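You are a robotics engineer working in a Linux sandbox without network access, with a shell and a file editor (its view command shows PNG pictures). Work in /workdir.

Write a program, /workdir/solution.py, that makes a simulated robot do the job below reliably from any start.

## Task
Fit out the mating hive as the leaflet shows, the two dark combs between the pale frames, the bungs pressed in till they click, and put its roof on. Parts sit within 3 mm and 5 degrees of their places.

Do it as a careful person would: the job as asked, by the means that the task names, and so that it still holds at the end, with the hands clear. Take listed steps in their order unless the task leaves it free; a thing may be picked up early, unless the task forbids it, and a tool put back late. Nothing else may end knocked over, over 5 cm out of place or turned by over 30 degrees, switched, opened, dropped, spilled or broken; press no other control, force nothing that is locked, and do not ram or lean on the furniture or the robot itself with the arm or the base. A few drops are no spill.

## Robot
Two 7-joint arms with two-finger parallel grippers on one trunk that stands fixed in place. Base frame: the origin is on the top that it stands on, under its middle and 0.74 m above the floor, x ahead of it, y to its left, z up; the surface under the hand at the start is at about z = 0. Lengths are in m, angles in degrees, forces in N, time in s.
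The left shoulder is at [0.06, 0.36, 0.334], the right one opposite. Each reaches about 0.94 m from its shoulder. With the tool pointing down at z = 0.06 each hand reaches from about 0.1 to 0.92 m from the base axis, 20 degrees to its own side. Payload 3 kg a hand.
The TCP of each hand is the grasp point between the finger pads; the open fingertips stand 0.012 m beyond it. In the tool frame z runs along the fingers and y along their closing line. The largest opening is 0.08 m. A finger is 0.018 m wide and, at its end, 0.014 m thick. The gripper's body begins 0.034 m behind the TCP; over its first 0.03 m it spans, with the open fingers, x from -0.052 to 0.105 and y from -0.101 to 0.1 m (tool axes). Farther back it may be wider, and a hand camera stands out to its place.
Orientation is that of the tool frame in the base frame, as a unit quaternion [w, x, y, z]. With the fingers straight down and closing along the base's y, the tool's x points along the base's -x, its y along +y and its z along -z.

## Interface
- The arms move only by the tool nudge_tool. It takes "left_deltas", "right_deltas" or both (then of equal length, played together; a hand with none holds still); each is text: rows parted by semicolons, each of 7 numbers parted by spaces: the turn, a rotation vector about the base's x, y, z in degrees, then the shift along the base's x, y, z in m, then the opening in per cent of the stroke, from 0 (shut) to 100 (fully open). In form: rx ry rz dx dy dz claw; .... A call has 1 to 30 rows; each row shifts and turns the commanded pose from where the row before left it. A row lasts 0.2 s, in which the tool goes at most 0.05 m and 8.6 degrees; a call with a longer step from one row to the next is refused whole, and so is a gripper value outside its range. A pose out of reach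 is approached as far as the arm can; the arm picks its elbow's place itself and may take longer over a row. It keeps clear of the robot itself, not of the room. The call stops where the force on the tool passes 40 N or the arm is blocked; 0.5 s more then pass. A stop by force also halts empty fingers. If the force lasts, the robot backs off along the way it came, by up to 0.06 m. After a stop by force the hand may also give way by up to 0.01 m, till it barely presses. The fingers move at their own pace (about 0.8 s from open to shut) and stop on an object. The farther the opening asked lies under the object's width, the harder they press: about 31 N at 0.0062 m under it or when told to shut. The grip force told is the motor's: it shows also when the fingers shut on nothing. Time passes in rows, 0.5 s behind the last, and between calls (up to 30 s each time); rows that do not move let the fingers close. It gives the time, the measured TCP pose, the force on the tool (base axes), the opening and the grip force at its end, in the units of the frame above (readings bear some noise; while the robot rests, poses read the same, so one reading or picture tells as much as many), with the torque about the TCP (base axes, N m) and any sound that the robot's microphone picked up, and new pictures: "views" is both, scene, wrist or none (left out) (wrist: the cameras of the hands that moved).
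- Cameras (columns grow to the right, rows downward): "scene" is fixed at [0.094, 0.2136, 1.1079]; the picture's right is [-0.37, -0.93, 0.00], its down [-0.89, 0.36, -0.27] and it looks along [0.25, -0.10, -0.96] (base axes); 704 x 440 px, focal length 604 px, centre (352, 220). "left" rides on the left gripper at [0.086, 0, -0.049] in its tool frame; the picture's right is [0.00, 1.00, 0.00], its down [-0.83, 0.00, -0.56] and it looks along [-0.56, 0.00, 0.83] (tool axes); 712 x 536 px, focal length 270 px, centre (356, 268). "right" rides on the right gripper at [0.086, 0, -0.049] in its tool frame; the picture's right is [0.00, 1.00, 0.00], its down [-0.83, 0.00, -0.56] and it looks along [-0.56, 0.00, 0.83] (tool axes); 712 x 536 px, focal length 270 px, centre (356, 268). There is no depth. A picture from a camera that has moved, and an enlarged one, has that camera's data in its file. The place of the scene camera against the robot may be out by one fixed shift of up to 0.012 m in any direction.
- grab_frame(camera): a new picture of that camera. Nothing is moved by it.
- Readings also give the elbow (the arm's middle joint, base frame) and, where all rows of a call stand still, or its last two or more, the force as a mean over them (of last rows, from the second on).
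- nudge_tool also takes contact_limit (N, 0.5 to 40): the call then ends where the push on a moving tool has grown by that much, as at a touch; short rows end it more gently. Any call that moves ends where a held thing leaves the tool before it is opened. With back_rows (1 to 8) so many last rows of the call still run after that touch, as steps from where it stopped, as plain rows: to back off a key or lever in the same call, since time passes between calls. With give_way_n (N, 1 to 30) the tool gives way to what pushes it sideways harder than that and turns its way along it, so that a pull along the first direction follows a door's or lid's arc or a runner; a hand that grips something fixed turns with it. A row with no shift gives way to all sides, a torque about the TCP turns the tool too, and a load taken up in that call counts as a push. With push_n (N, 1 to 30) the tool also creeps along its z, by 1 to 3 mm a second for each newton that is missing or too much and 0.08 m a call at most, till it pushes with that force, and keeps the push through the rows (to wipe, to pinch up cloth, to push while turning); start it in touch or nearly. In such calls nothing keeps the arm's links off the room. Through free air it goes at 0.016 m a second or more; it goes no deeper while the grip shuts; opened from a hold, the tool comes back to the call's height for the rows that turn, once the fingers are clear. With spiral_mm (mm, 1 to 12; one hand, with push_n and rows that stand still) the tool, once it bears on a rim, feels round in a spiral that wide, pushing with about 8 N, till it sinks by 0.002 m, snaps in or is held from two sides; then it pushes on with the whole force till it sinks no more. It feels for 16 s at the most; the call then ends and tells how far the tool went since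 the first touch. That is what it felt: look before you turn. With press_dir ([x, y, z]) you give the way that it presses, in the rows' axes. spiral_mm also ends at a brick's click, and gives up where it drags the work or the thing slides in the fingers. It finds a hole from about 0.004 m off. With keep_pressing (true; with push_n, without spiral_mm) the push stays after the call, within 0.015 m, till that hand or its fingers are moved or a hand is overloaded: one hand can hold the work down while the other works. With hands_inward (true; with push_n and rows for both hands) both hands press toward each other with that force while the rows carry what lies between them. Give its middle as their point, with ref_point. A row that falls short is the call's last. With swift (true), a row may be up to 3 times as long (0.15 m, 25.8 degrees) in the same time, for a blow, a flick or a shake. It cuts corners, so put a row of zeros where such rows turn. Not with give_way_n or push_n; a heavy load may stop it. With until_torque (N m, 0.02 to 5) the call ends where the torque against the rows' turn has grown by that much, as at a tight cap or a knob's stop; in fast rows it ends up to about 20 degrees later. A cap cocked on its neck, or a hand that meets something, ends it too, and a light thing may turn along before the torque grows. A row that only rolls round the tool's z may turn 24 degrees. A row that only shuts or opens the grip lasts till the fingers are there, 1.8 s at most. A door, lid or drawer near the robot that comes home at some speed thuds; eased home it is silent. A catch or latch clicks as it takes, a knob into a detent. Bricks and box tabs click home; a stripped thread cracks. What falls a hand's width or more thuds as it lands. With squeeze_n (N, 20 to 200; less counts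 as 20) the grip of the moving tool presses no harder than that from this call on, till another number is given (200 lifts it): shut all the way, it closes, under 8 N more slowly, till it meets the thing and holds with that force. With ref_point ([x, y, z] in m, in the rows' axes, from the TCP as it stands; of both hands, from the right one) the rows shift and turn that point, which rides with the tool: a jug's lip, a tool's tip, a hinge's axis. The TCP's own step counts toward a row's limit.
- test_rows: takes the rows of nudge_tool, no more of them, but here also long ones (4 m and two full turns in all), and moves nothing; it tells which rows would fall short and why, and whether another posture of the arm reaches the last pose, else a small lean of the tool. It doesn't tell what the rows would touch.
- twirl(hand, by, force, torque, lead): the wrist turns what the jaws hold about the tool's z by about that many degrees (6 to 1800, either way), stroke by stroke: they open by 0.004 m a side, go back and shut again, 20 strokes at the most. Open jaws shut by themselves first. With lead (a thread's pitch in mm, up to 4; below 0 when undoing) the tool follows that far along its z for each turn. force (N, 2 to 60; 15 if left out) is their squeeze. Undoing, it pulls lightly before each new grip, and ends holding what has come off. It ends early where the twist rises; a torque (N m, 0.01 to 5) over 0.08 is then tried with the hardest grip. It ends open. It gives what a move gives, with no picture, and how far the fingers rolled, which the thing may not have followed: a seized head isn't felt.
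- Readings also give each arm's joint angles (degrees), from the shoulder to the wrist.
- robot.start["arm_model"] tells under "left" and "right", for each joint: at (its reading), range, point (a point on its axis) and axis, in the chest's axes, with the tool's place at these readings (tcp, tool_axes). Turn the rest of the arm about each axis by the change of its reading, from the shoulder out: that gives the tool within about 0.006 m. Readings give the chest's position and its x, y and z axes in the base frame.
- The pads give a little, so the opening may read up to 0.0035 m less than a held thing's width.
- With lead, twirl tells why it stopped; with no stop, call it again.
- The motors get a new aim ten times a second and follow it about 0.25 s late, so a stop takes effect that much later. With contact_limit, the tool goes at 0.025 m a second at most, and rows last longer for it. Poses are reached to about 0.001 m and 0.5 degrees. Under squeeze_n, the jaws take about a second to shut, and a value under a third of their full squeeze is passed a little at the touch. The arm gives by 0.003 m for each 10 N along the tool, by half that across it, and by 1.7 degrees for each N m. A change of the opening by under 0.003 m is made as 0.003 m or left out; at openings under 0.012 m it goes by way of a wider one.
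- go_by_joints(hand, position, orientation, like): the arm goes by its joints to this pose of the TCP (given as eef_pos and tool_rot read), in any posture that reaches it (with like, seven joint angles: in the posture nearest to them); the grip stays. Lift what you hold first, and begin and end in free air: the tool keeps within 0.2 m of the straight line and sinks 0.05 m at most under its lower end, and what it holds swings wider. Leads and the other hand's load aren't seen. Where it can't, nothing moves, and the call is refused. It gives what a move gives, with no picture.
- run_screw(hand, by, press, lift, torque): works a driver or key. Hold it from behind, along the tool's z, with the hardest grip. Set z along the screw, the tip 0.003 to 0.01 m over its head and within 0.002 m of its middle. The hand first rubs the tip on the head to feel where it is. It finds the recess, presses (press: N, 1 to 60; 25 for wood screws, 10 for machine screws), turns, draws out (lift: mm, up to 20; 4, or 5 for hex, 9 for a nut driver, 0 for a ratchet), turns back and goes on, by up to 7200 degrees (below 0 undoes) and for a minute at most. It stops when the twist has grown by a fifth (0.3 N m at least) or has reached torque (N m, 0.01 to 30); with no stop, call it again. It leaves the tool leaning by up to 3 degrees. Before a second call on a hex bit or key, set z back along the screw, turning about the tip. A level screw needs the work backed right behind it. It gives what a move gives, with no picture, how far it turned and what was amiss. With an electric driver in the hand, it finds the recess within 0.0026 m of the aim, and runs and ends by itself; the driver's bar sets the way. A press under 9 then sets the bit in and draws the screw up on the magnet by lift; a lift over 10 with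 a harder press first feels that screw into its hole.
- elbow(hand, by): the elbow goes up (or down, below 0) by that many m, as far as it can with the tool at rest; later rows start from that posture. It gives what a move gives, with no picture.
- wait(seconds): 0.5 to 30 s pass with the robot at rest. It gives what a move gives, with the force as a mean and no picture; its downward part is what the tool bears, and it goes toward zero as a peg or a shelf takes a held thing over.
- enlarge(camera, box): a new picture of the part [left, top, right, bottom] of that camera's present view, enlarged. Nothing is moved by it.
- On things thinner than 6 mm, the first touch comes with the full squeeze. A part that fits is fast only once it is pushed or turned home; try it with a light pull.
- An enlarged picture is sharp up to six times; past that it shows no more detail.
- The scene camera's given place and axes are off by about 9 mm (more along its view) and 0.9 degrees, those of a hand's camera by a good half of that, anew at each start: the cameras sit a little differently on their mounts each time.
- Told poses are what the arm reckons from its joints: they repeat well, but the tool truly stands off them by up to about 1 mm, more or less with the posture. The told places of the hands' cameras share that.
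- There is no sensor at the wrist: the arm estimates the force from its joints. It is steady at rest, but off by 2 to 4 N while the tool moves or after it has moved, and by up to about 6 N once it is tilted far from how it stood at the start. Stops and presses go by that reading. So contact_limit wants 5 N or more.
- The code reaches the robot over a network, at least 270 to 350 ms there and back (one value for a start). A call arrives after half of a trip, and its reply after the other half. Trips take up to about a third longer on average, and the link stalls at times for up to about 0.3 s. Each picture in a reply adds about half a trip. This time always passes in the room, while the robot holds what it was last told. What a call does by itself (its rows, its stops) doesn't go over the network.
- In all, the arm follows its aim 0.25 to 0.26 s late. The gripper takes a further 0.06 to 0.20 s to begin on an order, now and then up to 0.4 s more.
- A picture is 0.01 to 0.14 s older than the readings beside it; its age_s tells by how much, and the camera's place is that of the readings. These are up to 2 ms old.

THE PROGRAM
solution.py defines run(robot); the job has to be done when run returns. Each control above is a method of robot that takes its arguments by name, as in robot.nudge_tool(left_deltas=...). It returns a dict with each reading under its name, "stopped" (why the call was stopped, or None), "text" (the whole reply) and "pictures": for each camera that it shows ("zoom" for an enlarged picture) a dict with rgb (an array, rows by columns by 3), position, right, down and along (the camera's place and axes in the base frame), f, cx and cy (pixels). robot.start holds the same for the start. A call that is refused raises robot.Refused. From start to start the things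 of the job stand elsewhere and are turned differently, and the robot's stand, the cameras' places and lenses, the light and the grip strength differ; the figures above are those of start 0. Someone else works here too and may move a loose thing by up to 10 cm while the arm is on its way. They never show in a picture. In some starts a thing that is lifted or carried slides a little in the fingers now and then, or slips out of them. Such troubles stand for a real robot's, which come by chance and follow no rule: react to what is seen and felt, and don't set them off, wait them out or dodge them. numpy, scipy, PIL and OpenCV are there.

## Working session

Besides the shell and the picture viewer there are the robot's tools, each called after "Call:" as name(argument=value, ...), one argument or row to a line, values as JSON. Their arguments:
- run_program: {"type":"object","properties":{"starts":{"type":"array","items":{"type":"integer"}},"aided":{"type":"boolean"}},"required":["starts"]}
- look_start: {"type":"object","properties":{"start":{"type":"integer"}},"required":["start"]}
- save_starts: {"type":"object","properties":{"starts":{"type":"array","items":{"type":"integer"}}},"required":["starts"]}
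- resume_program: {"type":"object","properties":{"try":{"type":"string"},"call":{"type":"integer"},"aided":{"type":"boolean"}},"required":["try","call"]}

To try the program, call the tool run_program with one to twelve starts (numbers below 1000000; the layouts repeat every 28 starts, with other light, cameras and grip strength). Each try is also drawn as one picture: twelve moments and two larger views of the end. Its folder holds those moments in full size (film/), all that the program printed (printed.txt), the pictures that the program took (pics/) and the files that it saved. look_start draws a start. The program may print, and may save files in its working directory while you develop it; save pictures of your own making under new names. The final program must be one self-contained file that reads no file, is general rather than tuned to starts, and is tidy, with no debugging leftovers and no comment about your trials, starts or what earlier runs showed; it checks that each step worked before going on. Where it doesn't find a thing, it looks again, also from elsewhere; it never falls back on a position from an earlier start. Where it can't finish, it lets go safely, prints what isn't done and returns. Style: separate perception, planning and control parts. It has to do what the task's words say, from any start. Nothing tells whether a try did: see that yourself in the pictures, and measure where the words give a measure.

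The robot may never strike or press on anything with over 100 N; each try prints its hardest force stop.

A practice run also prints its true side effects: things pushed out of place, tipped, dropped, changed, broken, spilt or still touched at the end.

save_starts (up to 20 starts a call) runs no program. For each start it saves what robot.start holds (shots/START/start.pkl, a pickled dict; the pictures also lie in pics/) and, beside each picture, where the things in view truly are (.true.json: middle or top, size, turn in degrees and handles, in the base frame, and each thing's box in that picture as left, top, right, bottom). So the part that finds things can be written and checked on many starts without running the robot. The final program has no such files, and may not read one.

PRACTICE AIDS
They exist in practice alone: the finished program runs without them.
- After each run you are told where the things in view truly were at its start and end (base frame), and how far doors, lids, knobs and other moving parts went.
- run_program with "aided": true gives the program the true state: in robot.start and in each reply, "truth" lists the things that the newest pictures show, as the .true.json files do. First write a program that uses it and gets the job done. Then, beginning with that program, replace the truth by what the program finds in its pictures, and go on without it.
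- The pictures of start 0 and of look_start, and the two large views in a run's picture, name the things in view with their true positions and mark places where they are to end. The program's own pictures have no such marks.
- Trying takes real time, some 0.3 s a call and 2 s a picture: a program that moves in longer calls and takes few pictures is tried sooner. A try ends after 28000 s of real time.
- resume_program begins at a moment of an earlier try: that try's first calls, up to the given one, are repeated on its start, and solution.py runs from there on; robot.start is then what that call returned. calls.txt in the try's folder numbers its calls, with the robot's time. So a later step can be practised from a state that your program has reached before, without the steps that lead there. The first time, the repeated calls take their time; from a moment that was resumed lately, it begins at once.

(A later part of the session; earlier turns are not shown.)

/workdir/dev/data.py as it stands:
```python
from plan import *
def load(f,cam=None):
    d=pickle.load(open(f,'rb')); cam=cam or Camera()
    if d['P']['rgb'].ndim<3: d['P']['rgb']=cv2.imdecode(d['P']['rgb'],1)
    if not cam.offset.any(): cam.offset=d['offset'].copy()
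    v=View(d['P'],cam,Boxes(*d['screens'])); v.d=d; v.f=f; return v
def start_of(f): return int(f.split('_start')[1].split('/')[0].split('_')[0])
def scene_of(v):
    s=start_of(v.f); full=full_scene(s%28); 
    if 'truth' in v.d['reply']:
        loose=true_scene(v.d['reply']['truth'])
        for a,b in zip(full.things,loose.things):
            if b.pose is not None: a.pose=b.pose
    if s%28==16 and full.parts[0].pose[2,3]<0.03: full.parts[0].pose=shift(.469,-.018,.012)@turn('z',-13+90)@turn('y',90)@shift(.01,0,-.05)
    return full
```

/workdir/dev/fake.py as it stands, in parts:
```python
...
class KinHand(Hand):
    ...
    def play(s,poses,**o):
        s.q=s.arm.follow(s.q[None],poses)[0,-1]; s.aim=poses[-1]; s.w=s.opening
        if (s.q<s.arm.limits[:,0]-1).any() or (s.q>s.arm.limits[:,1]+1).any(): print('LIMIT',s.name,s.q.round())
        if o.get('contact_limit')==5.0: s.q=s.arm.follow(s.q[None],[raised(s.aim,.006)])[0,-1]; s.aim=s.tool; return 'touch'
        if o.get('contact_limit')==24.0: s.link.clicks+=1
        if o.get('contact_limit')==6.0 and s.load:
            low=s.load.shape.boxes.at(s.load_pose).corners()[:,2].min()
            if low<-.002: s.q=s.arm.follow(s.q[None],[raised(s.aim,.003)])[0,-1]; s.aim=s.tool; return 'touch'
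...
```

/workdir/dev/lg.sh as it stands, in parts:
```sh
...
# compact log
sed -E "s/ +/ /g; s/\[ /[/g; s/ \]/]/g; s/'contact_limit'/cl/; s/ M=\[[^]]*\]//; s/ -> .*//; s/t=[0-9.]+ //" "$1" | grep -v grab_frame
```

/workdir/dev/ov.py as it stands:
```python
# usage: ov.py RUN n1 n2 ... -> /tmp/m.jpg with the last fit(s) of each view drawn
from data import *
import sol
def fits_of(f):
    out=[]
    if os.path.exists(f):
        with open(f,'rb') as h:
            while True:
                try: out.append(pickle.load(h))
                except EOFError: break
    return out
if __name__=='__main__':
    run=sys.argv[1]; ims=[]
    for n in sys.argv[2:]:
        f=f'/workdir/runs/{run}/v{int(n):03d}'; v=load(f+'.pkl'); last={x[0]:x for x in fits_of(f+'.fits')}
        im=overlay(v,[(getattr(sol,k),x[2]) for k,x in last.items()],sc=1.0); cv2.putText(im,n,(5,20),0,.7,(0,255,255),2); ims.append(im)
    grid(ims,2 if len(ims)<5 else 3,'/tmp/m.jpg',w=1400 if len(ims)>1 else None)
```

```bash
cd /workdir; awk '/==== gate/,/^#46 /' runs/031_start1017/log.txt | sed -E "s/ +/ /g; s/\[ /[/g; s/ \]/]/g; s/'contact_limit'/cl/; s/ M=\[[^]]*\]//; s/t=[0-9.]+ //" | cut -c1-170; dev/py ov.py 031_start1017 26 33 37 39
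```

```text
==== gate (after call 22)
PLAN relay feeder left cost 1.2 tilt 0 (0, 0, 100) w12 24.3s
STEP take
#23 nudge l n=1 p=[380.3 360.4 413.7] F=[1.8 -1.9 0.7] w=31.8 
#24 go_by r n=1 p=[379.7 -702.4 414.1] F=[2. 1.7 -0.6] w=80.1 
#25 go_by l n=1 p=[436.3 -241.5 269.5] F=[2.6 0.4 -0.1] w=31.8 
#26 grab_frame left
 fit FEEDER s=3 sup=1.00 n=298 d=[-0.37 0.56 0.01] r=[0.13 0.05 0.01] -> [436.1 -241.2 0.3] [0.17 0.05 114.42]
#27 nudge l n=5 p=[436.5 -241. 141.8] F=[0.2 -0.6 0.6] w=31.8 
#28 grab_frame left
 fit FEEDER s=3 sup=0.13 n=270 d=[4.19 1.46 0.25] r=[-0.01 0.05 -0.1] -> [433.1 -238. 0.5] [0.17 0.1 114.33]
 best FEEDER sup=0.99 col=0.78 n=280 [431.1 -302.2 0.4] [0.14 0.05 114.46] 0.5s
PRINT gate: the feeder is not where it was
#29 nudge l n=4 p=[436.8 -241.6 172.8] F=[1.5 -0.6 -1.3] w=31.8 
#30 nudge l n=4 p=[436.8 -241. 270.5] F=[2.1 -1.4 -0.4] w=31.8 
PLAN relay feeder left cost 3.2 tilt 15 (0, 0, 100) w12 79.9s
STEP take
#31 nudge l n=1 p=[436.9 -241. 270.1] F=[2.2 -1.3 -0.4] w=31.8 
#32 go_by l n=1 p=[431.4 -301.9 269.7] F=[0.3 -1.1 -0.8] w=31.8 
#33 grab_frame left
 fit FEEDER s=3 sup=0.61 n=298 d=[-1.67 10.49 -0.36] r=[-0.12 -0.02 0.78] -> [422.2 -308. 0.] [0.02 0.03 115.24]
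 best FEEDER sup=0.95 col=0.64 n=303 [429.3 -322.9 0.1] [-0.03 -0.02 115.26] 0.4s
PRINT gate: the feeder is not where it was
PLAN slide gate right cost 12.5 d=[21.46 48.64 -84.7] r=[0. 0. 0.] 3.5s
STEP slide
#34 nudge r n=1 p=[379.8 -702.1 413.9] F=[1.6 1.3 -0.3] w=60.0 
#35 go_by l n=1 p=[546.5 72.7 433.3] F=[1.4 -1.5 -0.3] w=31.8 
#36 go_by l n=1 p=[379.6 359.5 413.8] F=[0.7 -2. 0.3] w=31.8 
#37 go_by r n=1 p=[551.5 -267.8 146.3] F=[2.2 0.3 1.1] w=60.0 
#38 grab_frame right
 fit GATE s=3 sup=1.00 n=141 d=[0.03 -0.29 -0.36] r=[0.31 0.01 0.01] -> [551.1 -238.6 2.] [0.4 -75.75 90.81]
#39 nudge r n=3 p=[552.4 -267.7 71.6] F=[0.2 1. 2.3] w=60.0 
#40 grab_frame right
 fit GATE s=3 sup=0.95 n=130 d=[0. 0.34 0.43] r=[0.04 0.01 -0.04] -> [550.8 -239. 2.1] [0.6 -75.74 90.65]
#41 nudge r n=1 p=[552.2 -267.8 71.5] F=[0.4 1. 2.2] w=0.0 
#42 nudge r n=10 {cl: 6.0} p=[552.2 -267.6 50.1] F=[0.6 0.3 1.] w=0.0 stopped in row 7 (right hand): the arm was blocked (forearm on something outside) 
PRINT gate: the right hand didn't land on the gate
#43 nudge r n=3 p=[552.2 -268.6 71.3] F=[0.8 0.8 -0.1] w=0.0 
#44 nudge r n=3 p=[551.8 -267.9 146.2] F=[0.9 0.3 -1.1] w=0.0 
PLAN slide gate right cost 13.9 d=[21.46 48.14 -84.98] r=[0. 0. 0.] 3.1s
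STEP slide
#45 nudge r n=1 p=[551.9 -267.7 146.] F=[0.8 0.2 -1.2] w=60.0 
#46 go_by r n=1 p=[551.9 -267.7 146.] F=[1. 0.5 -1.4] w=60.0 Traceback (most recent call last):
  File "/workdir/dev/ov.py", line 15, in <module>
    f=f'/workdir/runs/{run}/v{int(n):03d}'; v=load(f+'.pkl'); last={x[0]:x for x in fits_of(f+'.fits')}
                                              ~~~~^^^^^^^^^^
  File "/workdir/dev/data.py", line 3, in load
    d=pickle.load(open(f,'rb')); cam=cam or Camera()
                  ~~~~^^^^^^^^
FileNotFoundError: [Errno 2] No such file or directory: '/workdir/runs/031_start1017/v037.pkl'
```

```bash
cd /workdir; wc -l src/*.py; cat src/a_geometry.py src/b_things.py
```

```text
   217 src/a_geometry.py
   479 src/b_things.py
   307 src/c_vision.py
   283 src/d_detect.py
   110 src/e_arm.py
   536 src/f_planner.py
   166 src/g_control.py
   413 src/h_job.py
  2511 total
"""Fit out the mating hive in the leaflet's order.

The file has five parts: geometry, the things of the job, perception, planning and control.
Poses are 4 x 4 matrices in the base frame; lengths are in m and angles in degrees.
"""
import heapq
import itertools
from contextlib import contextmanager, suppress
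from dataclasses import dataclass, field, replace
from functools import cached_property, lru_cache

import cv2
import numpy as np
from scipy.optimize import least_squares
from scipy.spatial.transform import Rotation

MM = 0.001
HANDS = ("left", "right")
X, Y, Z = np.eye(3)


class Trouble(Exception):
    """A step did not work as planned."""


class OutOfReach(Trouble):
    """An arm can't get where it was to go."""


class Slip(Trouble):
    """A thing has slipped out of a hand."""


class DeadEnd(Trouble):
    """There is no way on from the scene as it has been seen."""


# =====================================================================================
# Geometry
# =====================================================================================

def shift(x=0.0, y=0.0, z=0.0):
    pose = np.eye(4)
    pose[:3, 3] = x, y, z
    return pose


def turn(axis, degrees):
    pose = np.eye(4)
    pose[:3, :3] = Rotation.from_euler(axis, degrees, degrees=True).as_matrix()
    return pose


def about(axis, angles):
    """Rotation matrices about y or z for an array of angles in rad."""
    cos, sin, matrices = np.cos(angles), np.sin(angles), np.zeros(np.shape(angles) + (3, 3))
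    i, j, k = (2, 0, 1) if axis == "y" else (0, 1, 2)
    matrices[..., i, i], matrices[..., j, j], matrices[..., k, k] = cos, cos, 1
    matrices[..., j, i], matrices[..., i, j] = sin, -sin
    return matrices


def from_twist(twist):
    """The pose of a shift (m) and a rotation vector (rad)."""
    pose = shift(*twist[:3])
    pose[:3, :3] = Rotation.from_rotvec(twist[3:]).as_matrix()
    return pose


def from_axes(y, z):
    """The turn that has these y and z axes."""
    pose = np.eye(4)
    pose[:3, :3] = np.stack([np.cross(y, z), y, z], axis=1)
    return pose


def inverse(pose):
    result = np.eye(4)
    result[:3, :3] = pose[:3, :3].T
    result[:3, 3] = -pose[:3, :3].T @ pose[:3, 3]
    return result


def apply(pose, points):
    return np.asarray(points, float) @ pose[:3, :3].T + pose[:3, 3]


def unit(vectors):
    return vectors / np.maximum(np.linalg.norm(vectors, axis=-1, keepdims=True), 1e-12)


def rotation_between(start, end):
    """The rotation vector (degrees, base axes) that turns one pose into another."""
    return Rotation.from_matrix(end[:3, :3] @ start[:3, :3].T).as_rotvec(degrees=True)


def gap(start, end):
    """Distance and angle between two poses."""
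    return np.linalg.norm(end[:3, 3] - start[:3, 3]), np.linalg.norm(rotation_between(start, end))


def close(one, two, distance, degrees):
    return bool(np.all(np.array(gap(one, two)) < (distance, degrees)))


def blend(start, end, share):
    pose = from_twist(np.r_[0, 0, 0, np.radians(rotation_between(start, end)) * share]) @ start
    pose[:3, 3] = start[:3, 3] + share * (end[:3, 3] - start[:3, 3])
    return pose


def line(start, end, step=0.02, angle=10.0):
    """Poses along the straight way, the start left out."""
    distance, degrees = gap(start, end)
    count = max(1, int(np.ceil(max(distance / step, degrees / angle))))
    return [blend(start, end, i / count) for i in range(1, count + 1)]


def raised(pose, height):
    return shift(z=height) @ pose


def shift_between(start, end):
    return shift(*(end - start)[:3, 3])


def heading(vector):
    return np.degrees(np.arctan2(vector[1], vector[0]))


def wrap(degrees):
    return (degrees + 180.0) % 360.0 - 180.0


class Boxes:
    """A set of oriented boxes."""

    def __init__(self, centres, axes, halves):
        self.centres, self.axes, self.halves = centres, axes, halves

    @classmethod
    def of(cls, spans):
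        """From rows of x0, x1, y0, y1, z0, z1 in mm."""
        spans = np.sort(np.array(spans, float).reshape(-1, 3, 2), axis=2) * MM
        return cls(spans.mean(2), np.tile(np.eye(3), (len(spans), 1, 1)), np.ptp(spans, axis=2) / 2)

    @classmethod
    def join(cls, sets):
        sets = [cls.of([])] + list(sets)
        return cls(*(np.concatenate([getattr(s, name) for s in sets]) for name in ("centres", "axes", "halves")))

    def at(self, pose):
        return Boxes(apply(pose, self.centres), pose[:3, :3] @ self.axes, self.halves)

    def along(self, poses):
        """A copy at each of several poses."""
        poses = np.asarray(poses)
        centres = self.centres @ poses[:, :3, :3].transpose(0, 2, 1) + poses[:, None, :3, 3]
        axes = poses[:, None, :3, :3] @ self.axes
        return Boxes(centres.reshape(-1, 3), axes.reshape(-1, 3, 3), np.tile(self.halves, (len(poses), 1)))

    def corners(self):
        signs = np.array(list(itertools.product((-1, 1), repeat=3)))
        offsets = np.einsum("bij,bsj->bsi", self.axes, self.halves[:, None] * signs)
        return (self.centres[:, None] + offsets).reshape(-1, 3)

    def local(self, points):
        return ((points - self.centres[:, None]) @ self.axes).transpose(1, 0, 2)

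    def distance(self, points):
        """Signed distance from each point to the nearest box."""
        excess = np.abs(self.local(points)) - self.halves
        distances = np.linalg.norm(np.maximum(excess, 0), axis=2) + np.minimum(excess.max(2), 0)
        return distances.min(1, initial=np.inf)

    def hide(self, eye, points):
        """Which points lie behind a box as seen from the eye."""
        origin = self.local(eye[None])
        ray = self.local(points) - origin
        ray[np.abs(ray) < 1e-9] = 1e-9
        one, two = (-self.halves - origin) / ray, (self.halves - origin) / ray
        enter, leave = np.minimum(one, two).max(2), np.maximum(one, two).min(2)
        return ((enter < leave) & (enter > 0) & (enter < 1)).any(1)

    def cast(self, eye, rays):
        """How far unit rays go from the eye before they meet a box, and that box's index or -1."""
        ranges, indices = np.full(len(rays), np.inf), np.full(len(rays), -1)
        for index, (centre, axes, half) in enumerate(zip(self.centres, self.axes, self.halves)):
            toward = centre - eye
            spare = toward @ toward - half @ half
            near = np.nonzero(rays @ toward > (np.sqrt(spare) if spare > 0 else -np.inf))[0]
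            one, two = ((toward @ axes + sign * half) / (rays[near] @ axes + 1e-12) for sign in (-1, 1))
            enter, leave = np.minimum(one, two).max(1), np.maximum(one, two).min(1)
            first = (enter < leave) & (enter > 0) & (enter < ranges[near])
            ranges[near[first]], indices[near[first]] = enter[first], index
        return ranges, indices

    def grown(self, margin):
        return Boxes(self.centres, self.axes, self.halves + margin)

    def clearance(self, other, enough=0.03):
        """The gap to another set by separating axes; negative where they overlap."""
        offsets = other.centres[None] - self.centres[:, None]
        reach = [np.einsum("bij,bj->bi", np.abs(s.axes), s.halves) for s in (self, other)]
        mine, theirs = np.nonzero((np.abs(offsets) - reach[0][:, None] - reach[1][None]).max(2) < enough)
        if not len(mine):
            return enough
        a, b = self.axes[mine].transpose(0, 2, 1), other.axes[theirs].transpose(0, 2, 1)
        crossed = np.cross(a[:, :, None], b[:, None]).reshape(-1, 9, 3)
        crossed = np.where(np.linalg.norm(crossed, axis=2, keepdims=True) < 1e-6, a[:, :1], crossed)
        axes = unit(np.concatenate([a, b, crossed], axis=1))
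        apart = np.abs(axes @ offsets[mine, theirs][..., None])
        apart -= np.abs(axes @ self.axes[mine]) @ self.halves[mine][..., None]
        apart -= np.abs(axes @ other.axes[theirs]) @ other.halves[theirs][..., None]
        return min(enough, apart.max(axis=(1, 2)).min())


# =====================================================================================
# The things of the job
# =====================================================================================
# Every shape is drawn in mm as it stands in the finished hive: origin under its middle,
# x toward the hive's back, y along the hive, z up.

def both_sides(material, *span, axis):
    mirrored = list(span)
    mirrored[2 * axis:2 * axis + 2] = -span[2 * axis + 1], -span[2 * axis]
    return [(material, *span), (material, *mirrored)]


def walls(material, x, y, thickness, bottom, top):
    return (both_sides(material, x - thickness, x, -y, y, bottom, top, axis=0)
            + both_sides(material, thickness - x, x - thickness, y - thickness, y, bottom, top, axis=1))


def spread(low, high, step):
    count = max(1, int(round((high - low) / step)))
    return low + (np.arange(count) + 0.5) * (high - low) / count


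def columns(rows):
    return [np.array(column) for column in zip(*rows)]


@dataclass
class Resting:
    """One way in which a shape lies on the table, with coloured points that then show and one at its middle."""
    pose: np.ndarray
    points: np.ndarray
    normals: np.ndarray
    materials: np.ndarray
    mark: np.ndarray
    mark_material: str


@dataclass
class Skin:
    """Points spread evenly over a shape's faces, and which of them show from each of some directions."""
    points: np.ndarray
    normals: np.ndarray
    materials: np.ndarray
    exposure: np.ndarray

    def exposed(self, directions):
        return self.exposure[tuple(np.rint(3 * directions + 3).astype(int).T)]


class Shape:
    """Boxes with materials, and the points on their edges and faces that a camera can check."""

    def __init__(self, blocks, labels=(), step=5, symmetry=2):
        self.boxes = self.screens = self.bulk = Boxes.of([block[1:] for block in blocks])
        self.step, self.material, self.symmetry = step * MM, blocks[0][0], symmetry
        main = Boxes.of([block[1:] for block in blocks if block[0] == self.material]).corners()
        self.extent = main.min(0), main.max(0)
        self.paint = Boxes.of([block[1:] for block in [*blocks, *labels]]), [block[0] for block in [*blocks, *labels]]
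        self.edges, self.faces = [], []
        for index, block in enumerate(blocks):
            self._add_block(block[0], self.boxes.centres[index], self.boxes.halves[index])
        for material, *span in labels:
            self._add_label(material, Boxes.of([span]))
        self.middle = np.mean(self.extent, axis=0)

    def _free(self, points):
        return self.boxes.distance(points) > 0

    def _add_block(self, material, centre, half):
        axes = np.eye(3)
        for k in range(3):
            i, j = (k + 1) % 3, (k + 2) % 3
            for a, b in itertools.product((-1, 1), repeat=2):
                one, two = a * axes[i], b * axes[j]
                points = centre + (one + two) * half + np.outer(spread(-half[k], half[k], self.step), axes[k])
                convex = np.all([self._free(points + 1e-4 * d) for d in (one + two, one - two, two - one)], axis=0)
                self.edges += [(p, axes[k], one, two, material, True) for p in points[convex]]
            grid = np.array([u * axes[i] + v * axes[j] for u in spread(-half[i], half[i], 2 * self.step)
                             for v in spread(-half[j], half[j], 2 * self.step)])
            for normal in (axes[k], -axes[k]):
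                points = centre + normal * half + grid
                self.faces += [(p, normal, material, 4 * half[i] * half[j] / len(grid))
                               for p in points[self._free(points + 1e-4 * normal)]]

    def _add_label(self, material, label):
        centre, half, axes = label.centres[0], label.halves[0], np.eye(3)
        self.faces = [(p, n, material if label.distance(p[None])[0] < 1e-4 else m, a) for p, n, m, a in self.faces]
        for k in (0, 1):
            for side in (axes[1 - k], -axes[1 - k]):
                for along in spread(-half[k], half[k], self.step):
                    rim = unit(axes[2] + 0.01 * side)
                    self.edges.append((centre + side * half + along * axes[k], axes[k], axes[2], rim, material, True))

    def add_ring(self, material, y, z, radius, slopes, crease=True):
        """A round edge between two faces whose normals rise by so many degrees from the outward direction."""
        for spin in about("z", spread(0, 2 * np.pi, 0.14)):
            normals = [spin @ turn("y", -slope)[:3, 0] for slope in slopes]
            self.edges.append(((radius * spin[:, 0] + [0, y, z]) * MM, spin[:, 1], *normals, material, crease))

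    def add_cylinder(self, material, radius, bottom, top):
        angles = np.linspace(0, 2 * np.pi, 25)
        radials = np.stack([np.cos(angles), np.sin(angles), 0 * angles], axis=1)
        for one, two in zip(radials, radials[1:]):
            radial, arc = unit(one + two), radius * angles[1]
            for z in spread(bottom, top, 2.5):
                self.edges.append(((radial * radius + Z * z) * MM, Z, one, two, material, False))
                self.faces.append(((radial * radius + Z * z) * MM, radial, material, 2.5 * arc * MM ** 2))
            self.faces += [((radial * radius * share + Z * z) * MM, normal, material, radius * arc / 4 * MM ** 2)
                           for share in (0.5, 0.87) for z, normal in ((top, Z), (bottom, -Z))]

    def _surround(self):
        """Points just outside the outline, each with the normals of the two faces that meet there."""
        half, axes, rows = np.ptp(self.extent, axis=0) / 2, np.eye(3), []
        for k, a, b in itertools.product(range(3), (-1, 1), (-1, 1)):
            one, two = a * axes[(k + 1) % 3], b * axes[(k + 2) % 3]
            rows += [(self.middle + (one + two) * (half + max(4 * MM, 0.06 * half.max())) + along * axes[k], one, two)
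                     for along in spread(-half[k], half[k], half.max() / 2)]
        return columns(rows)

    def _resting(self, pose, sides, focus):
        points, normals, materials, _ = columns(self.faces)
        up = pose[2, :3]
        top = (normals @ up > 0.5) & ~self.screens.hide(self.middle + 100 * up, points + MM * normals)
        outer = (np.abs(normals @ up) < 0.5) & (((points - self.middle) * normals).sum(1) > 0)
        groups = [top & (materials == material) for material in sorted(set(materials[top]))]
        groups += [outer & (materials == self.material)] * sides
        random = np.random.default_rng(0)
        chosen = np.concatenate([random.choice(np.nonzero(group)[0], 24 if self.material in materials[group] else 10)
                                 for group in groups])
        mark = np.argmin(np.linalg.norm(np.cross(points - self.middle - np.array(focus) * MM, up), axis=1) + ~top)
        return Resting(pose, points[chosen], normals[chosen], materials[chosen], points[mark], materials[mark])
< truncated lines 359-385 >
...or direction in itertools.product(range(-3, 4), repeat=3)]
        return Skin(points, normals, materials, np.reshape(exposure, (7, 7, 7, -1)))


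HIVE_RIM = 137
GROOVE = -42
NOTCHES = (-16, 20, 56, 92)
HOLES = (-75, 75)
IN_RACK = [shift(z=8 * MM)]


def hive_shape():
    blocks = walls("yellow", 82, 127, 6, 0, HIVE_RIM) + [("yellow", -76, 76, -121, 121, 0, 12)]
    blocks += both_sides("liner", -68, 68, 113, 121, 12, 125, axis=1)
    blocks += both_sides("liner", 68, 76, -121, GROOVE - 3.5, 12, 125, axis=0)
    blocks += both_sides("liner", 68, 76, GROOVE + 3.5, 121, 12, 114, axis=0)
    starts = [GROOVE + 3.5] + [y + 11 for y in NOTCHES]
    for start, end in zip(starts, [y - 11 for y in NOTCHES] + [121]):
        blocks += both_sides("liner", 68, 76, start, end, 114, 125, axis=0)
    blocks += [("yellow", -117, -82, -50, 50, 6, 12)]
    blocks += both_sides("metal", -87, -82, 30.5, 38, 12, 70.5, axis=1)
    blocks += both_sides("metal", -90, -87, 23, 38, 12, 70.5, axis=1)
    return Shape(blocks, step=6, symmetry=1).finish(sides=True)


def frame_shape(label, wax):
    blocks = [("pale", -75, 75, -10, 10, 90, 100), ("liner", -55, 55, -7, 7, 0, 7), (wax, -55, 55, -3, 3, 7, 90)]
    blocks += both_sides("liner", 55, 61.5, -7, 7, 0, 90, axis=0)
    return Shape(blocks, [(label, -20, 20, -7, 7, 100, 100.1)], step=4).finish(IN_RACK)


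def crown_shape():
    shape = Shape([("pine", -75, 75, -120, 120, 0, 6), ("cork", -7, 7, -35, 35, 6, 26)], step=6)
    for y in HOLES:
        shape.add_ring("pine", y, 6, 12.5, (90, 180))
        shape.faces = [face for face in shape.faces if np.hypot(face[0][0], face[0][1] - y * MM) > 14 * MM]
    return shape.finish()


def bung_shape():
    """Of its rounded head only the outline shows as an edge."""
    shape = Shape([("cork", -17, 17, -17, 17, 7, 23), ("cork", -11, 11, -11, 11, 0, 7)], symmetry=12)
    shape.edges, shape.faces = [], []
    slabs = Boxes.of([(-16.2, 16.2, -4.3, 4.3, 7.2, 22), (-10.4, 10.4, -2.8, 2.8, 0, 8)])
    shape.screens = slabs.along([turn("z", angle) for angle in range(0, 180, 30)])
    shape.bulk = Boxes.of([(-15, 15, -15, 15, 7, 23)])
    shape.add_cylinder("cork", 17, 7, 22.5)
    shape.add_cylinder("cork", 11, 0, 7)
    shape.add_ring("cork", 0, 0, 11, (-90, 0))
    for z, radius, slopes in ((6.9, 17, (-50, 0)), (21.8, 17, (0, 45)), (23, 15.8, (45, 90))):
        shape.add_ring("cork", 0, z, radius, slopes, crease=False)
    return shape.finish()


def roof_shape():
    blocks = [("metal", -90, 90, -135, 135, 42, 44), ("cork", -8, 8, -45, 45, 44, 64)]
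    return Shape(blocks + walls("yellow", 90, 135, 6, 0, 42), step=7).finish()


def rack_shape():
    blocks = [("brown", -60, 60, -125, 125, 0, 8)]
    for y, half in ((-100, 3.5), (-60, 4), (-20, 8), (20, 8), (60, 8), (100, 8)):
        blocks += [("brown", -60, 60, y + side * half, y + side * (half + 7), 8, 28) for side in (-1, 1)]
    return Shape(blocks, step=10, symmetry=1).finish(focus=(0, -110, 0))


def leaflet_shape():
    """A card that leans back from its foot line; only its margins are plain paper."""
    shape = Shape([("paper", -3, 0, -210, 210, 0, 315)], step=12, symmetry=1)
    shape.faces = [face for face in shape.faces if abs(face[0][1]) > 0.19 or face[0][2] < 0.02]
    return shape.finish([turn("y", 33)])


def gate_shape():
    """It lies tilted on its knob, or flat with the knob up."""
    rests = [shift(z=1.9 * MM) @ turn("y", -75.9), shift(z=2 * MM) @ turn("y", 90)]
    blocks = [("metal", -2, 2, -30, 30, 0, 100), ("red", -21.7, -2, -9, 9, 79.7, 98.5)]
    return Shape(blocks, step=3, symmetry=1).finish(rests)


def feeder_shape():
    blocks = walls("white", 66.5, 31.5, 3, 0, 105)
    blocks += [("white", -63.5, 63.5, -28.5, 28.5, 0, 3), ("white", -6, 6, -28.5, 28.5, 85, 105)]
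    shape = Shape(blocks, step=4)
    shape.bulk = Boxes.of([(-66.5, 66.5, -31.5, 31.5, 0, 105)])
    return shape.finish(sides=True)


HIVE = hive_shape()
GATE = gate_shape()
EXCLUDER = Shape([("blue", -75, 75, -3, 3, 0, 112)], step=4).finish(IN_RACK, sides=True)
FEEDER = feeder_shape()
COMB = frame_shape("red", "brown")
FOUNDATION = frame_shape("white", "yellow")
CROWN = crown_shape()
BUNG = bung_shape()
ROOF = roof_shape()
RACK = rack_shape()
LEAFLET = leaflet_shape()


PALM = Boxes.of([(-23, 23, -103, 103, -60, -34), (-33, 33, -105, 105, -125, -60), (-54, 0, -20, 20, -85, -40),
                 (72, 114, -16, 16, -80, -36), (30, 90, -8, 8, -100, -60), (-47, 47, -47, 47, -200, -100)])


@lru_cache(64)
def finger_boxes(opening):
    inner = opening / MM / 2
    blocks = (both_sides("", -9, 9, inner, inner + 14, -5, 12, axis=1)
              + both_sides("", -10, 10, inner + 6, inner + 20, -14, -5, axis=1)
              + both_sides("", -11, 11, inner + 6, inner + 27, -34, -14, axis=1))
    return Boxes.of([block[1:] for block in blocks])


@lru_cache(64)
def hand_boxes(opening):
    """Fingers, body, camera and wrist in the tool frame."""
    return Boxes.join([finger_boxes(opening), PALM])


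@dataclass(eq=False)
class Hold:
    """A place to pinch a thing, in its own frame and in mm."""
    point: tuple
    axis: np.ndarray  # the closing line
    width: float
    depth: float  # how far the fingertips reach below the point
    spare: float  # opening beyond the width on the way in
    cost: float = 0.0
    fits: bool = False  # whether the thing can be put in its seat by this hold
    tilts: tuple = (0, 15, -15, 30, -30, 38, 45)
    flips: tuple = (1, -1)


@dataclass(eq=False)
class Thing:
    name: str
    shape: Shape
    holds: list = ()
    seat: np.ndarray = None  # its place in the hive's frame
    stops: tuple = ()  # heights over the seat (mm) just before it enters something narrow
    lays: list = ()  # the ways in which it can be set on the bare table
    pads: list = ()  # points (mm) over which the fingertips can press to slide it on the table
    finger_floor: float = 0.0  # the height in the hive (mm) under which there is no room for the fingers beside it
    slack: float = 4.3  # how far (mm) over its seat a touch counts as having arrived
    standoff: float = 0.0  # how far (mm) it keeps off the hive's front wall down to its first stop
    pose: np.ndarray = None  # None while it is in a hand or isn't found
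    lost_at: np.ndarray = None  # the point where it was when it went missing
    clicked: bool = False

    @property
    def boxes(self):
        return self.shape.boxes.at(self.pose)

    @property
    def middle(self):
        return apply(self.pose, self.shape.middle)

    @property
    def upright(self):
        return self.pose is not None and self.pose[2, 2] > 0.95

    @property
    def may_sink(self):
        """Whether it can fall to the bottom of the hive, where no hand can get at it."""
        return self.shape in (GATE, EXCLUDER, FEEDER, COMB, FOUNDATION)

    def lose(self):
        """Note that it isn't seen where it was. The hive keeps its place until it is seen elsewhere."""
        if self.pose is not None:
            self.lost_at, self.pose = self.middle, self.pose if self.shape is HIVE else None

    @contextmanager
    def imagined_at(self, pose):
        present, self.pose = self.pose, pose
        try:
            yield
        finally:
            self.pose = present


def seat_at(x, y, z):
    return shift(x * MM, y * MM, z * MM)


def gate():
    holds = [Hold((-14, 0, 89), Y, 18, 7.5, 22, fits=True, tilts=(0, -5, -10, -15), flips=(1,))]
    holds += [Hold((0, 0, z), Y, 60, 12, spare, abs(z - 50) / 30 + (20 - spare) / 8)
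              for z in (50, 35, 65, 20) for spare in (20, 10)]
    holds += [Hold((0, y, z), X, 4, 5, 16, 1) for y, z in ((-20, 30), (20, 30), (0, 10))]
    return Thing("gate", GATE, holds, seat_at(-84.2, 0, 12), (66,), [rest.pose for rest in GATE.rests],
                 [(0, 0, z) for z in (50, 70, 30)], standoff=7)


def excluder():
    holds = [Hold((x, 0, 102), Y, 6, depth, 14, (10 - depth) / 8 + abs(x) / 20, True)
             for x in (0, -45, 45) for depth in (10, 6)]
    holds += [Hold((x, 0, z), Y, 6, 6, 14, 1) for x, z in itertools.product((-65, 0, 65), (10, 56, 102))]
    pads = [(x, 0, z) for x, z in itertools.product((0, -40, 40), (56, 30, 82))]
    return Thing("excluder", EXCLUDER, holds, seat_at(0, GROOVE, 12), (131,), pads=pads)


def feeder():
    holds = [Hold((0, 0, 100), X, 12, depth, 20, (15 - depth) / 8, True) for depth in (15, 11)]
    holds += [Hold((x, 0, 100), Y, 63, depth, 16, 1 + abs(x) / 30 + (17 - depth) / 5)
              for x in (0, -30, 30) for depth in (17, 6)]
    holds += [Hold((x, 0, z), Y, 63, 10, 16, 3) for x, z in ((-58, 85), (58, 85), (-58, 20), (58, 20), (0, 8))]
    holds += [Hold((x, y, 100), axis, 3, 10, 16, 3)
              for x, y, axis in ((-65, 0, X), (65, 0, X), (-20, -30, Y), (-20, 30, Y), (20, -30, Y), (20, 30, Y))]
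    return Thing("feeder", FEEDER, holds, seat_at(0, -79, 12), (131,), [np.eye(4)])


def frame(name, shape, notch):
    holds = [Hold((x, 0, 95), Y, 20, depth, spare, cost + abs(x) / 20, True)
             for x in (0, -35, 35) for depth, spare, cost in ((7, 6, 0), (2, 4, 3))]
    holds += [Hold((x, 0, 95), Z, 10, 8, 14) for x in (-73.5, 73.5)]
    holds += [Hold((x, y, 95), Z, 10, 2.7, 14, 2) for x in (-40, 0, 40) for y in (-7, 7)]
    holds += [Hold((x, 0, z), Y, 14, 5, 10, 1) for x, z in ((-58, 45), (58, 45), (-58, 10), (58, 10), (0, 4))]
    lays = [shift(z=10 * MM) @ turn("x", angle) for angle in (90, -90)]
    pads = [(0, 0, 95), (-58, 0, 45), (58, 0, 45), (0, 0, 4)]
    return Thing(name, shape, holds, seat_at(0, notch, 24), (123, 28), lays, pads, 126 if shape is FOUNDATION else 0)


def crown_board():
    pads = [(0, 0, 16)] + [(x, y, 3) for x in (-45, 45) for y in (0, -85, 85)]
    return Thing("crown board", CROWN, [Hold((0, 0, 16), X, 14, 7, 24, fits=True)], seat_at(0, 0, 125), (22,),
                 [np.eye(4)], pads)


def bung(name, hole):
    holds = [Hold((0, 0, 15), turn("z", angle)[:3, 0], 34, 5.5, 16, fits=True) for angle in range(0, 180, 30)]
    holds += [Hold((0, 0, 11.5), Z, 23, 5, 16, 1)]
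    return Thing(name, BUNG, holds, seat_at(0, hole, 124), (25,), [np.eye(4)], slack=10)


def roof():
    holds = [Hold((0, 0, 54), X, 16, 7, 24, fits=True)] + [Hold((x, 0, 10), X, 6, 12, 20, 2) for x in (-87, 87)]
    return Thing("roof", ROOF, holds, seat_at(0, 0, 121), (40,), [np.eye(4)], [(0, 0, 54)])


def job_parts():
    """The parts in the leaflet's order."""
    return [gate(), excluder(), feeder(), frame("first comb", COMB, NOTCHES[1]), frame("second comb", COMB, NOTCHES[2]),
            frame("first pale frame", FOUNDATION, NOTCHES[0]), frame("second pale frame", FOUNDATION, NOTCHES[3]),
            crown_board(), bung("first bung", HOLES[0]), bung("second bung", HOLES[1]), roof()]


class Scene:
    """Where the things are, as far as they have been seen."""

    TABLE = Boxes.of([(-400, 1400, -1400, 1400, -100, 0)])
    POST = Boxes.join([Boxes.of([(-100, 60, -55, 55, 0, 80), (-100, 90, -30, 30, 80, 130)]),
                       Boxes.of([(-25, 25, -22, 22, 0, 1000)]).at(shift(-0.005, 0, 0.12) @ turn("y", -10))])
    FEET = Boxes.of([(-100, 135, y - 60, y + 60, 0, 140) for y in (-360, 360)]
                    + [(-100, 90, y - 95, y + 95, 0, 50) for y in (-360, 360)])
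    UNSEEN = Boxes.of([(150, 900, -800, 800, 0, 170), (620, 900, -800, 800, 0, 270)])
    WALLS = Boxes.of([(-900, 900, -1100, -880, 0, 1200), (500, 700, -1000, 1000, 0, 250)])

    def __init__(self):
        self.hive, self.rack, self.leaflet = Thing("hive", HIVE), Thing("rack", RACK), Thing("leaflet", LEAFLET)
        self.parts = job_parts()
        self.gate, self.excluder, self.feeder, *frames, self.crown, first_bung, second_bung, self.roof = self.parts
        self.things = [self.hive, self.leaflet, self.roof, self.excluder, *frames, self.rack, self.crown, self.feeder,
                       first_bung, second_bung, self.gate]  # the plainest first, since they hide the others
        self.fitted = []
        self.centre = None  # where the hive stood at first, in the middle of the table

    def work_area(self):
        return (0.08, self.centre[1] - 0.68), (self.centre[0] + 0.47, self.centre[1] + 0.68)

    def set_pose(self, thing, pose):
        """Nothing reaches into the table, and the hive takes the parts in it along."""
        if pose is None:
            return thing.lose()
        pose = raised(pose, -min(thing.shape.screens.at(pose).corners()[:, 2].min(), 0))
        for part in self.fitted if thing is self.hive else ():
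            part.pose = pose @ part.seat
        thing.pose = pose

    def known(self, without=()):
        return [thing for thing in self.things if thing.pose is not None and thing not in without]

    def obstacles(self, without=(), table=True):
        walls = self.WALLS.at(shift(0.35, 0.2) if self.centre is None else shift(*self.centre))
        fixed = [self.POST, self.FEET, walls] + [self.TABLE] * table + [self.UNSEEN] * (self.leaflet.pose is None)
        return Boxes.join(fixed + [thing.boxes for thing in self.known(without)])

    def screens(self, without=()):
        """What can hide a thing from a camera."""
        return Boxes.join(thing.shape.bulk.at(thing.pose) for thing in self.known(without))

    def solids(self, without=()):
        """What nothing can reach into."""
        return Boxes.join([self.TABLE] + [thing.shape.screens.at(thing.pose) for thing in self.known(without)])

    def paint(self, without=()):
        """The boxes of the table and of the things whose colours are known, and their materials."""
        things = self.known([*without, self.leaflet])
        table = Boxes.of([(-70, self.centre[0] / MM + 500, -690, 690, -100, 0)]).at(shift(y=self.centre[1]))
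        return (Boxes.join([table] + [thing.shape.paint[0].at(thing.pose) for thing in things]),
                ["table"] + [material for thing in things for material in thing.shape.paint[1]])

    def pits(self, load):
        """The spaces over the things into which a load must not fall."""
        things = [self.hive] * load.may_sink + [self.rack, self.feeder] * (load is self.gate)
        spans = [(thing.pose, thing.shape.extent[1] / MM + 25) for thing in things if thing.upright]
        return [Boxes.of([(-x, x, -y, y, 0, 2000)]).at(pose) for pose, (x, y, _) in spans]

    def twins(self, part):
        """The parts of the same shape that are still to be fitted, itself among them."""
        return [twin for twin in self.parts if twin.shape is part.shape and twin not in self.fitted]

    def count_fitted(self, part):
        part.pose = self.hive.pose @ part.seat
        self.fitted.append(part)

    def seats(self, part, hive=None):
        """The poses, all alike by its symmetry, in which a part sits in the hive."""
        seat = (self.hive.pose if hive is None else hive) @ part.seat
        return [seat @ turn("z", angle) for angle in range(0, 360, 360 // part.shape.symmetry)]
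```

```bash
cd /workdir; ls dev; cat dev/mk.sh dev/build.sh dev/ed.py
```

```text
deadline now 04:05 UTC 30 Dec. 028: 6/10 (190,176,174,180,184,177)
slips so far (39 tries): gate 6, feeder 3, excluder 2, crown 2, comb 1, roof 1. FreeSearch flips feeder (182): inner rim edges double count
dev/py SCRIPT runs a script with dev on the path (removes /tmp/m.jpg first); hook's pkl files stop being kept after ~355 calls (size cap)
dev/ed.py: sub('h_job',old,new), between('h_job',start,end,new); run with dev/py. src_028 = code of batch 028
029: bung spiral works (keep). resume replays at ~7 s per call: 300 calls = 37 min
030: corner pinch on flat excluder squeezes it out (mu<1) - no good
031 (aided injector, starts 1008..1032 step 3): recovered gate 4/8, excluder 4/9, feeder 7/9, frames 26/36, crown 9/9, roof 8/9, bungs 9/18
a.jpg
a.png
b.jpg
build.sh
c2left.npy
cal.py
cal1.py
cal2.py
case.py
col.pkl
col.py
data.py
det.py
det2.py
dv.py
ed.py
ev.sh
fake.py
fall.py
falls.pkl
falls.py
fcases.py
fs.py
ftest.py
gset.py
gtest.py
hook.py
inject.py
lg.sh
lib0.py
m0.jpg
m1.jpg
m2.jpg
m2.py
m3.py
meas.py
mem.py
mk.sh
mont.py
notch.py
ov.py
ovs.py
plan.py
pm.py
py
resume.sh
room.py
selfc.py
sol.py
st.py
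sum.sh
sv.py
t1.py
t2.py
tab.py
top.py
vf.py
why.py
#!/bin/sh
# usage: mk.sh [probe.py]  -> solution.py with the development hook
cd /workdir; cat src/*.py > dev/sol.py; cat src/*.py dev/hook.py $1 > solution.py; python3 -m py_compile solution.py
#!/bin/sh
cd /workdir; cat src/*.py > dev/sol.py
def _p(p): return f'/workdir/src/{p}.py'
def sub(p, a, b):
    s=open(_p(p)).read(); assert s.count(a)==1, (p,a,s.count(a))
    open(_p(p),'w').write(s.replace(a,b))
def between(p, a, b, new):
    s=open(_p(p)).read()
    assert s.count(a)==1,(a,s.count(a)); i=s.index(a); j=len(s) if b is None else s.index(b,i+1)
    open(_p(p),'w').write(s[:i]+new+s[j:])
```

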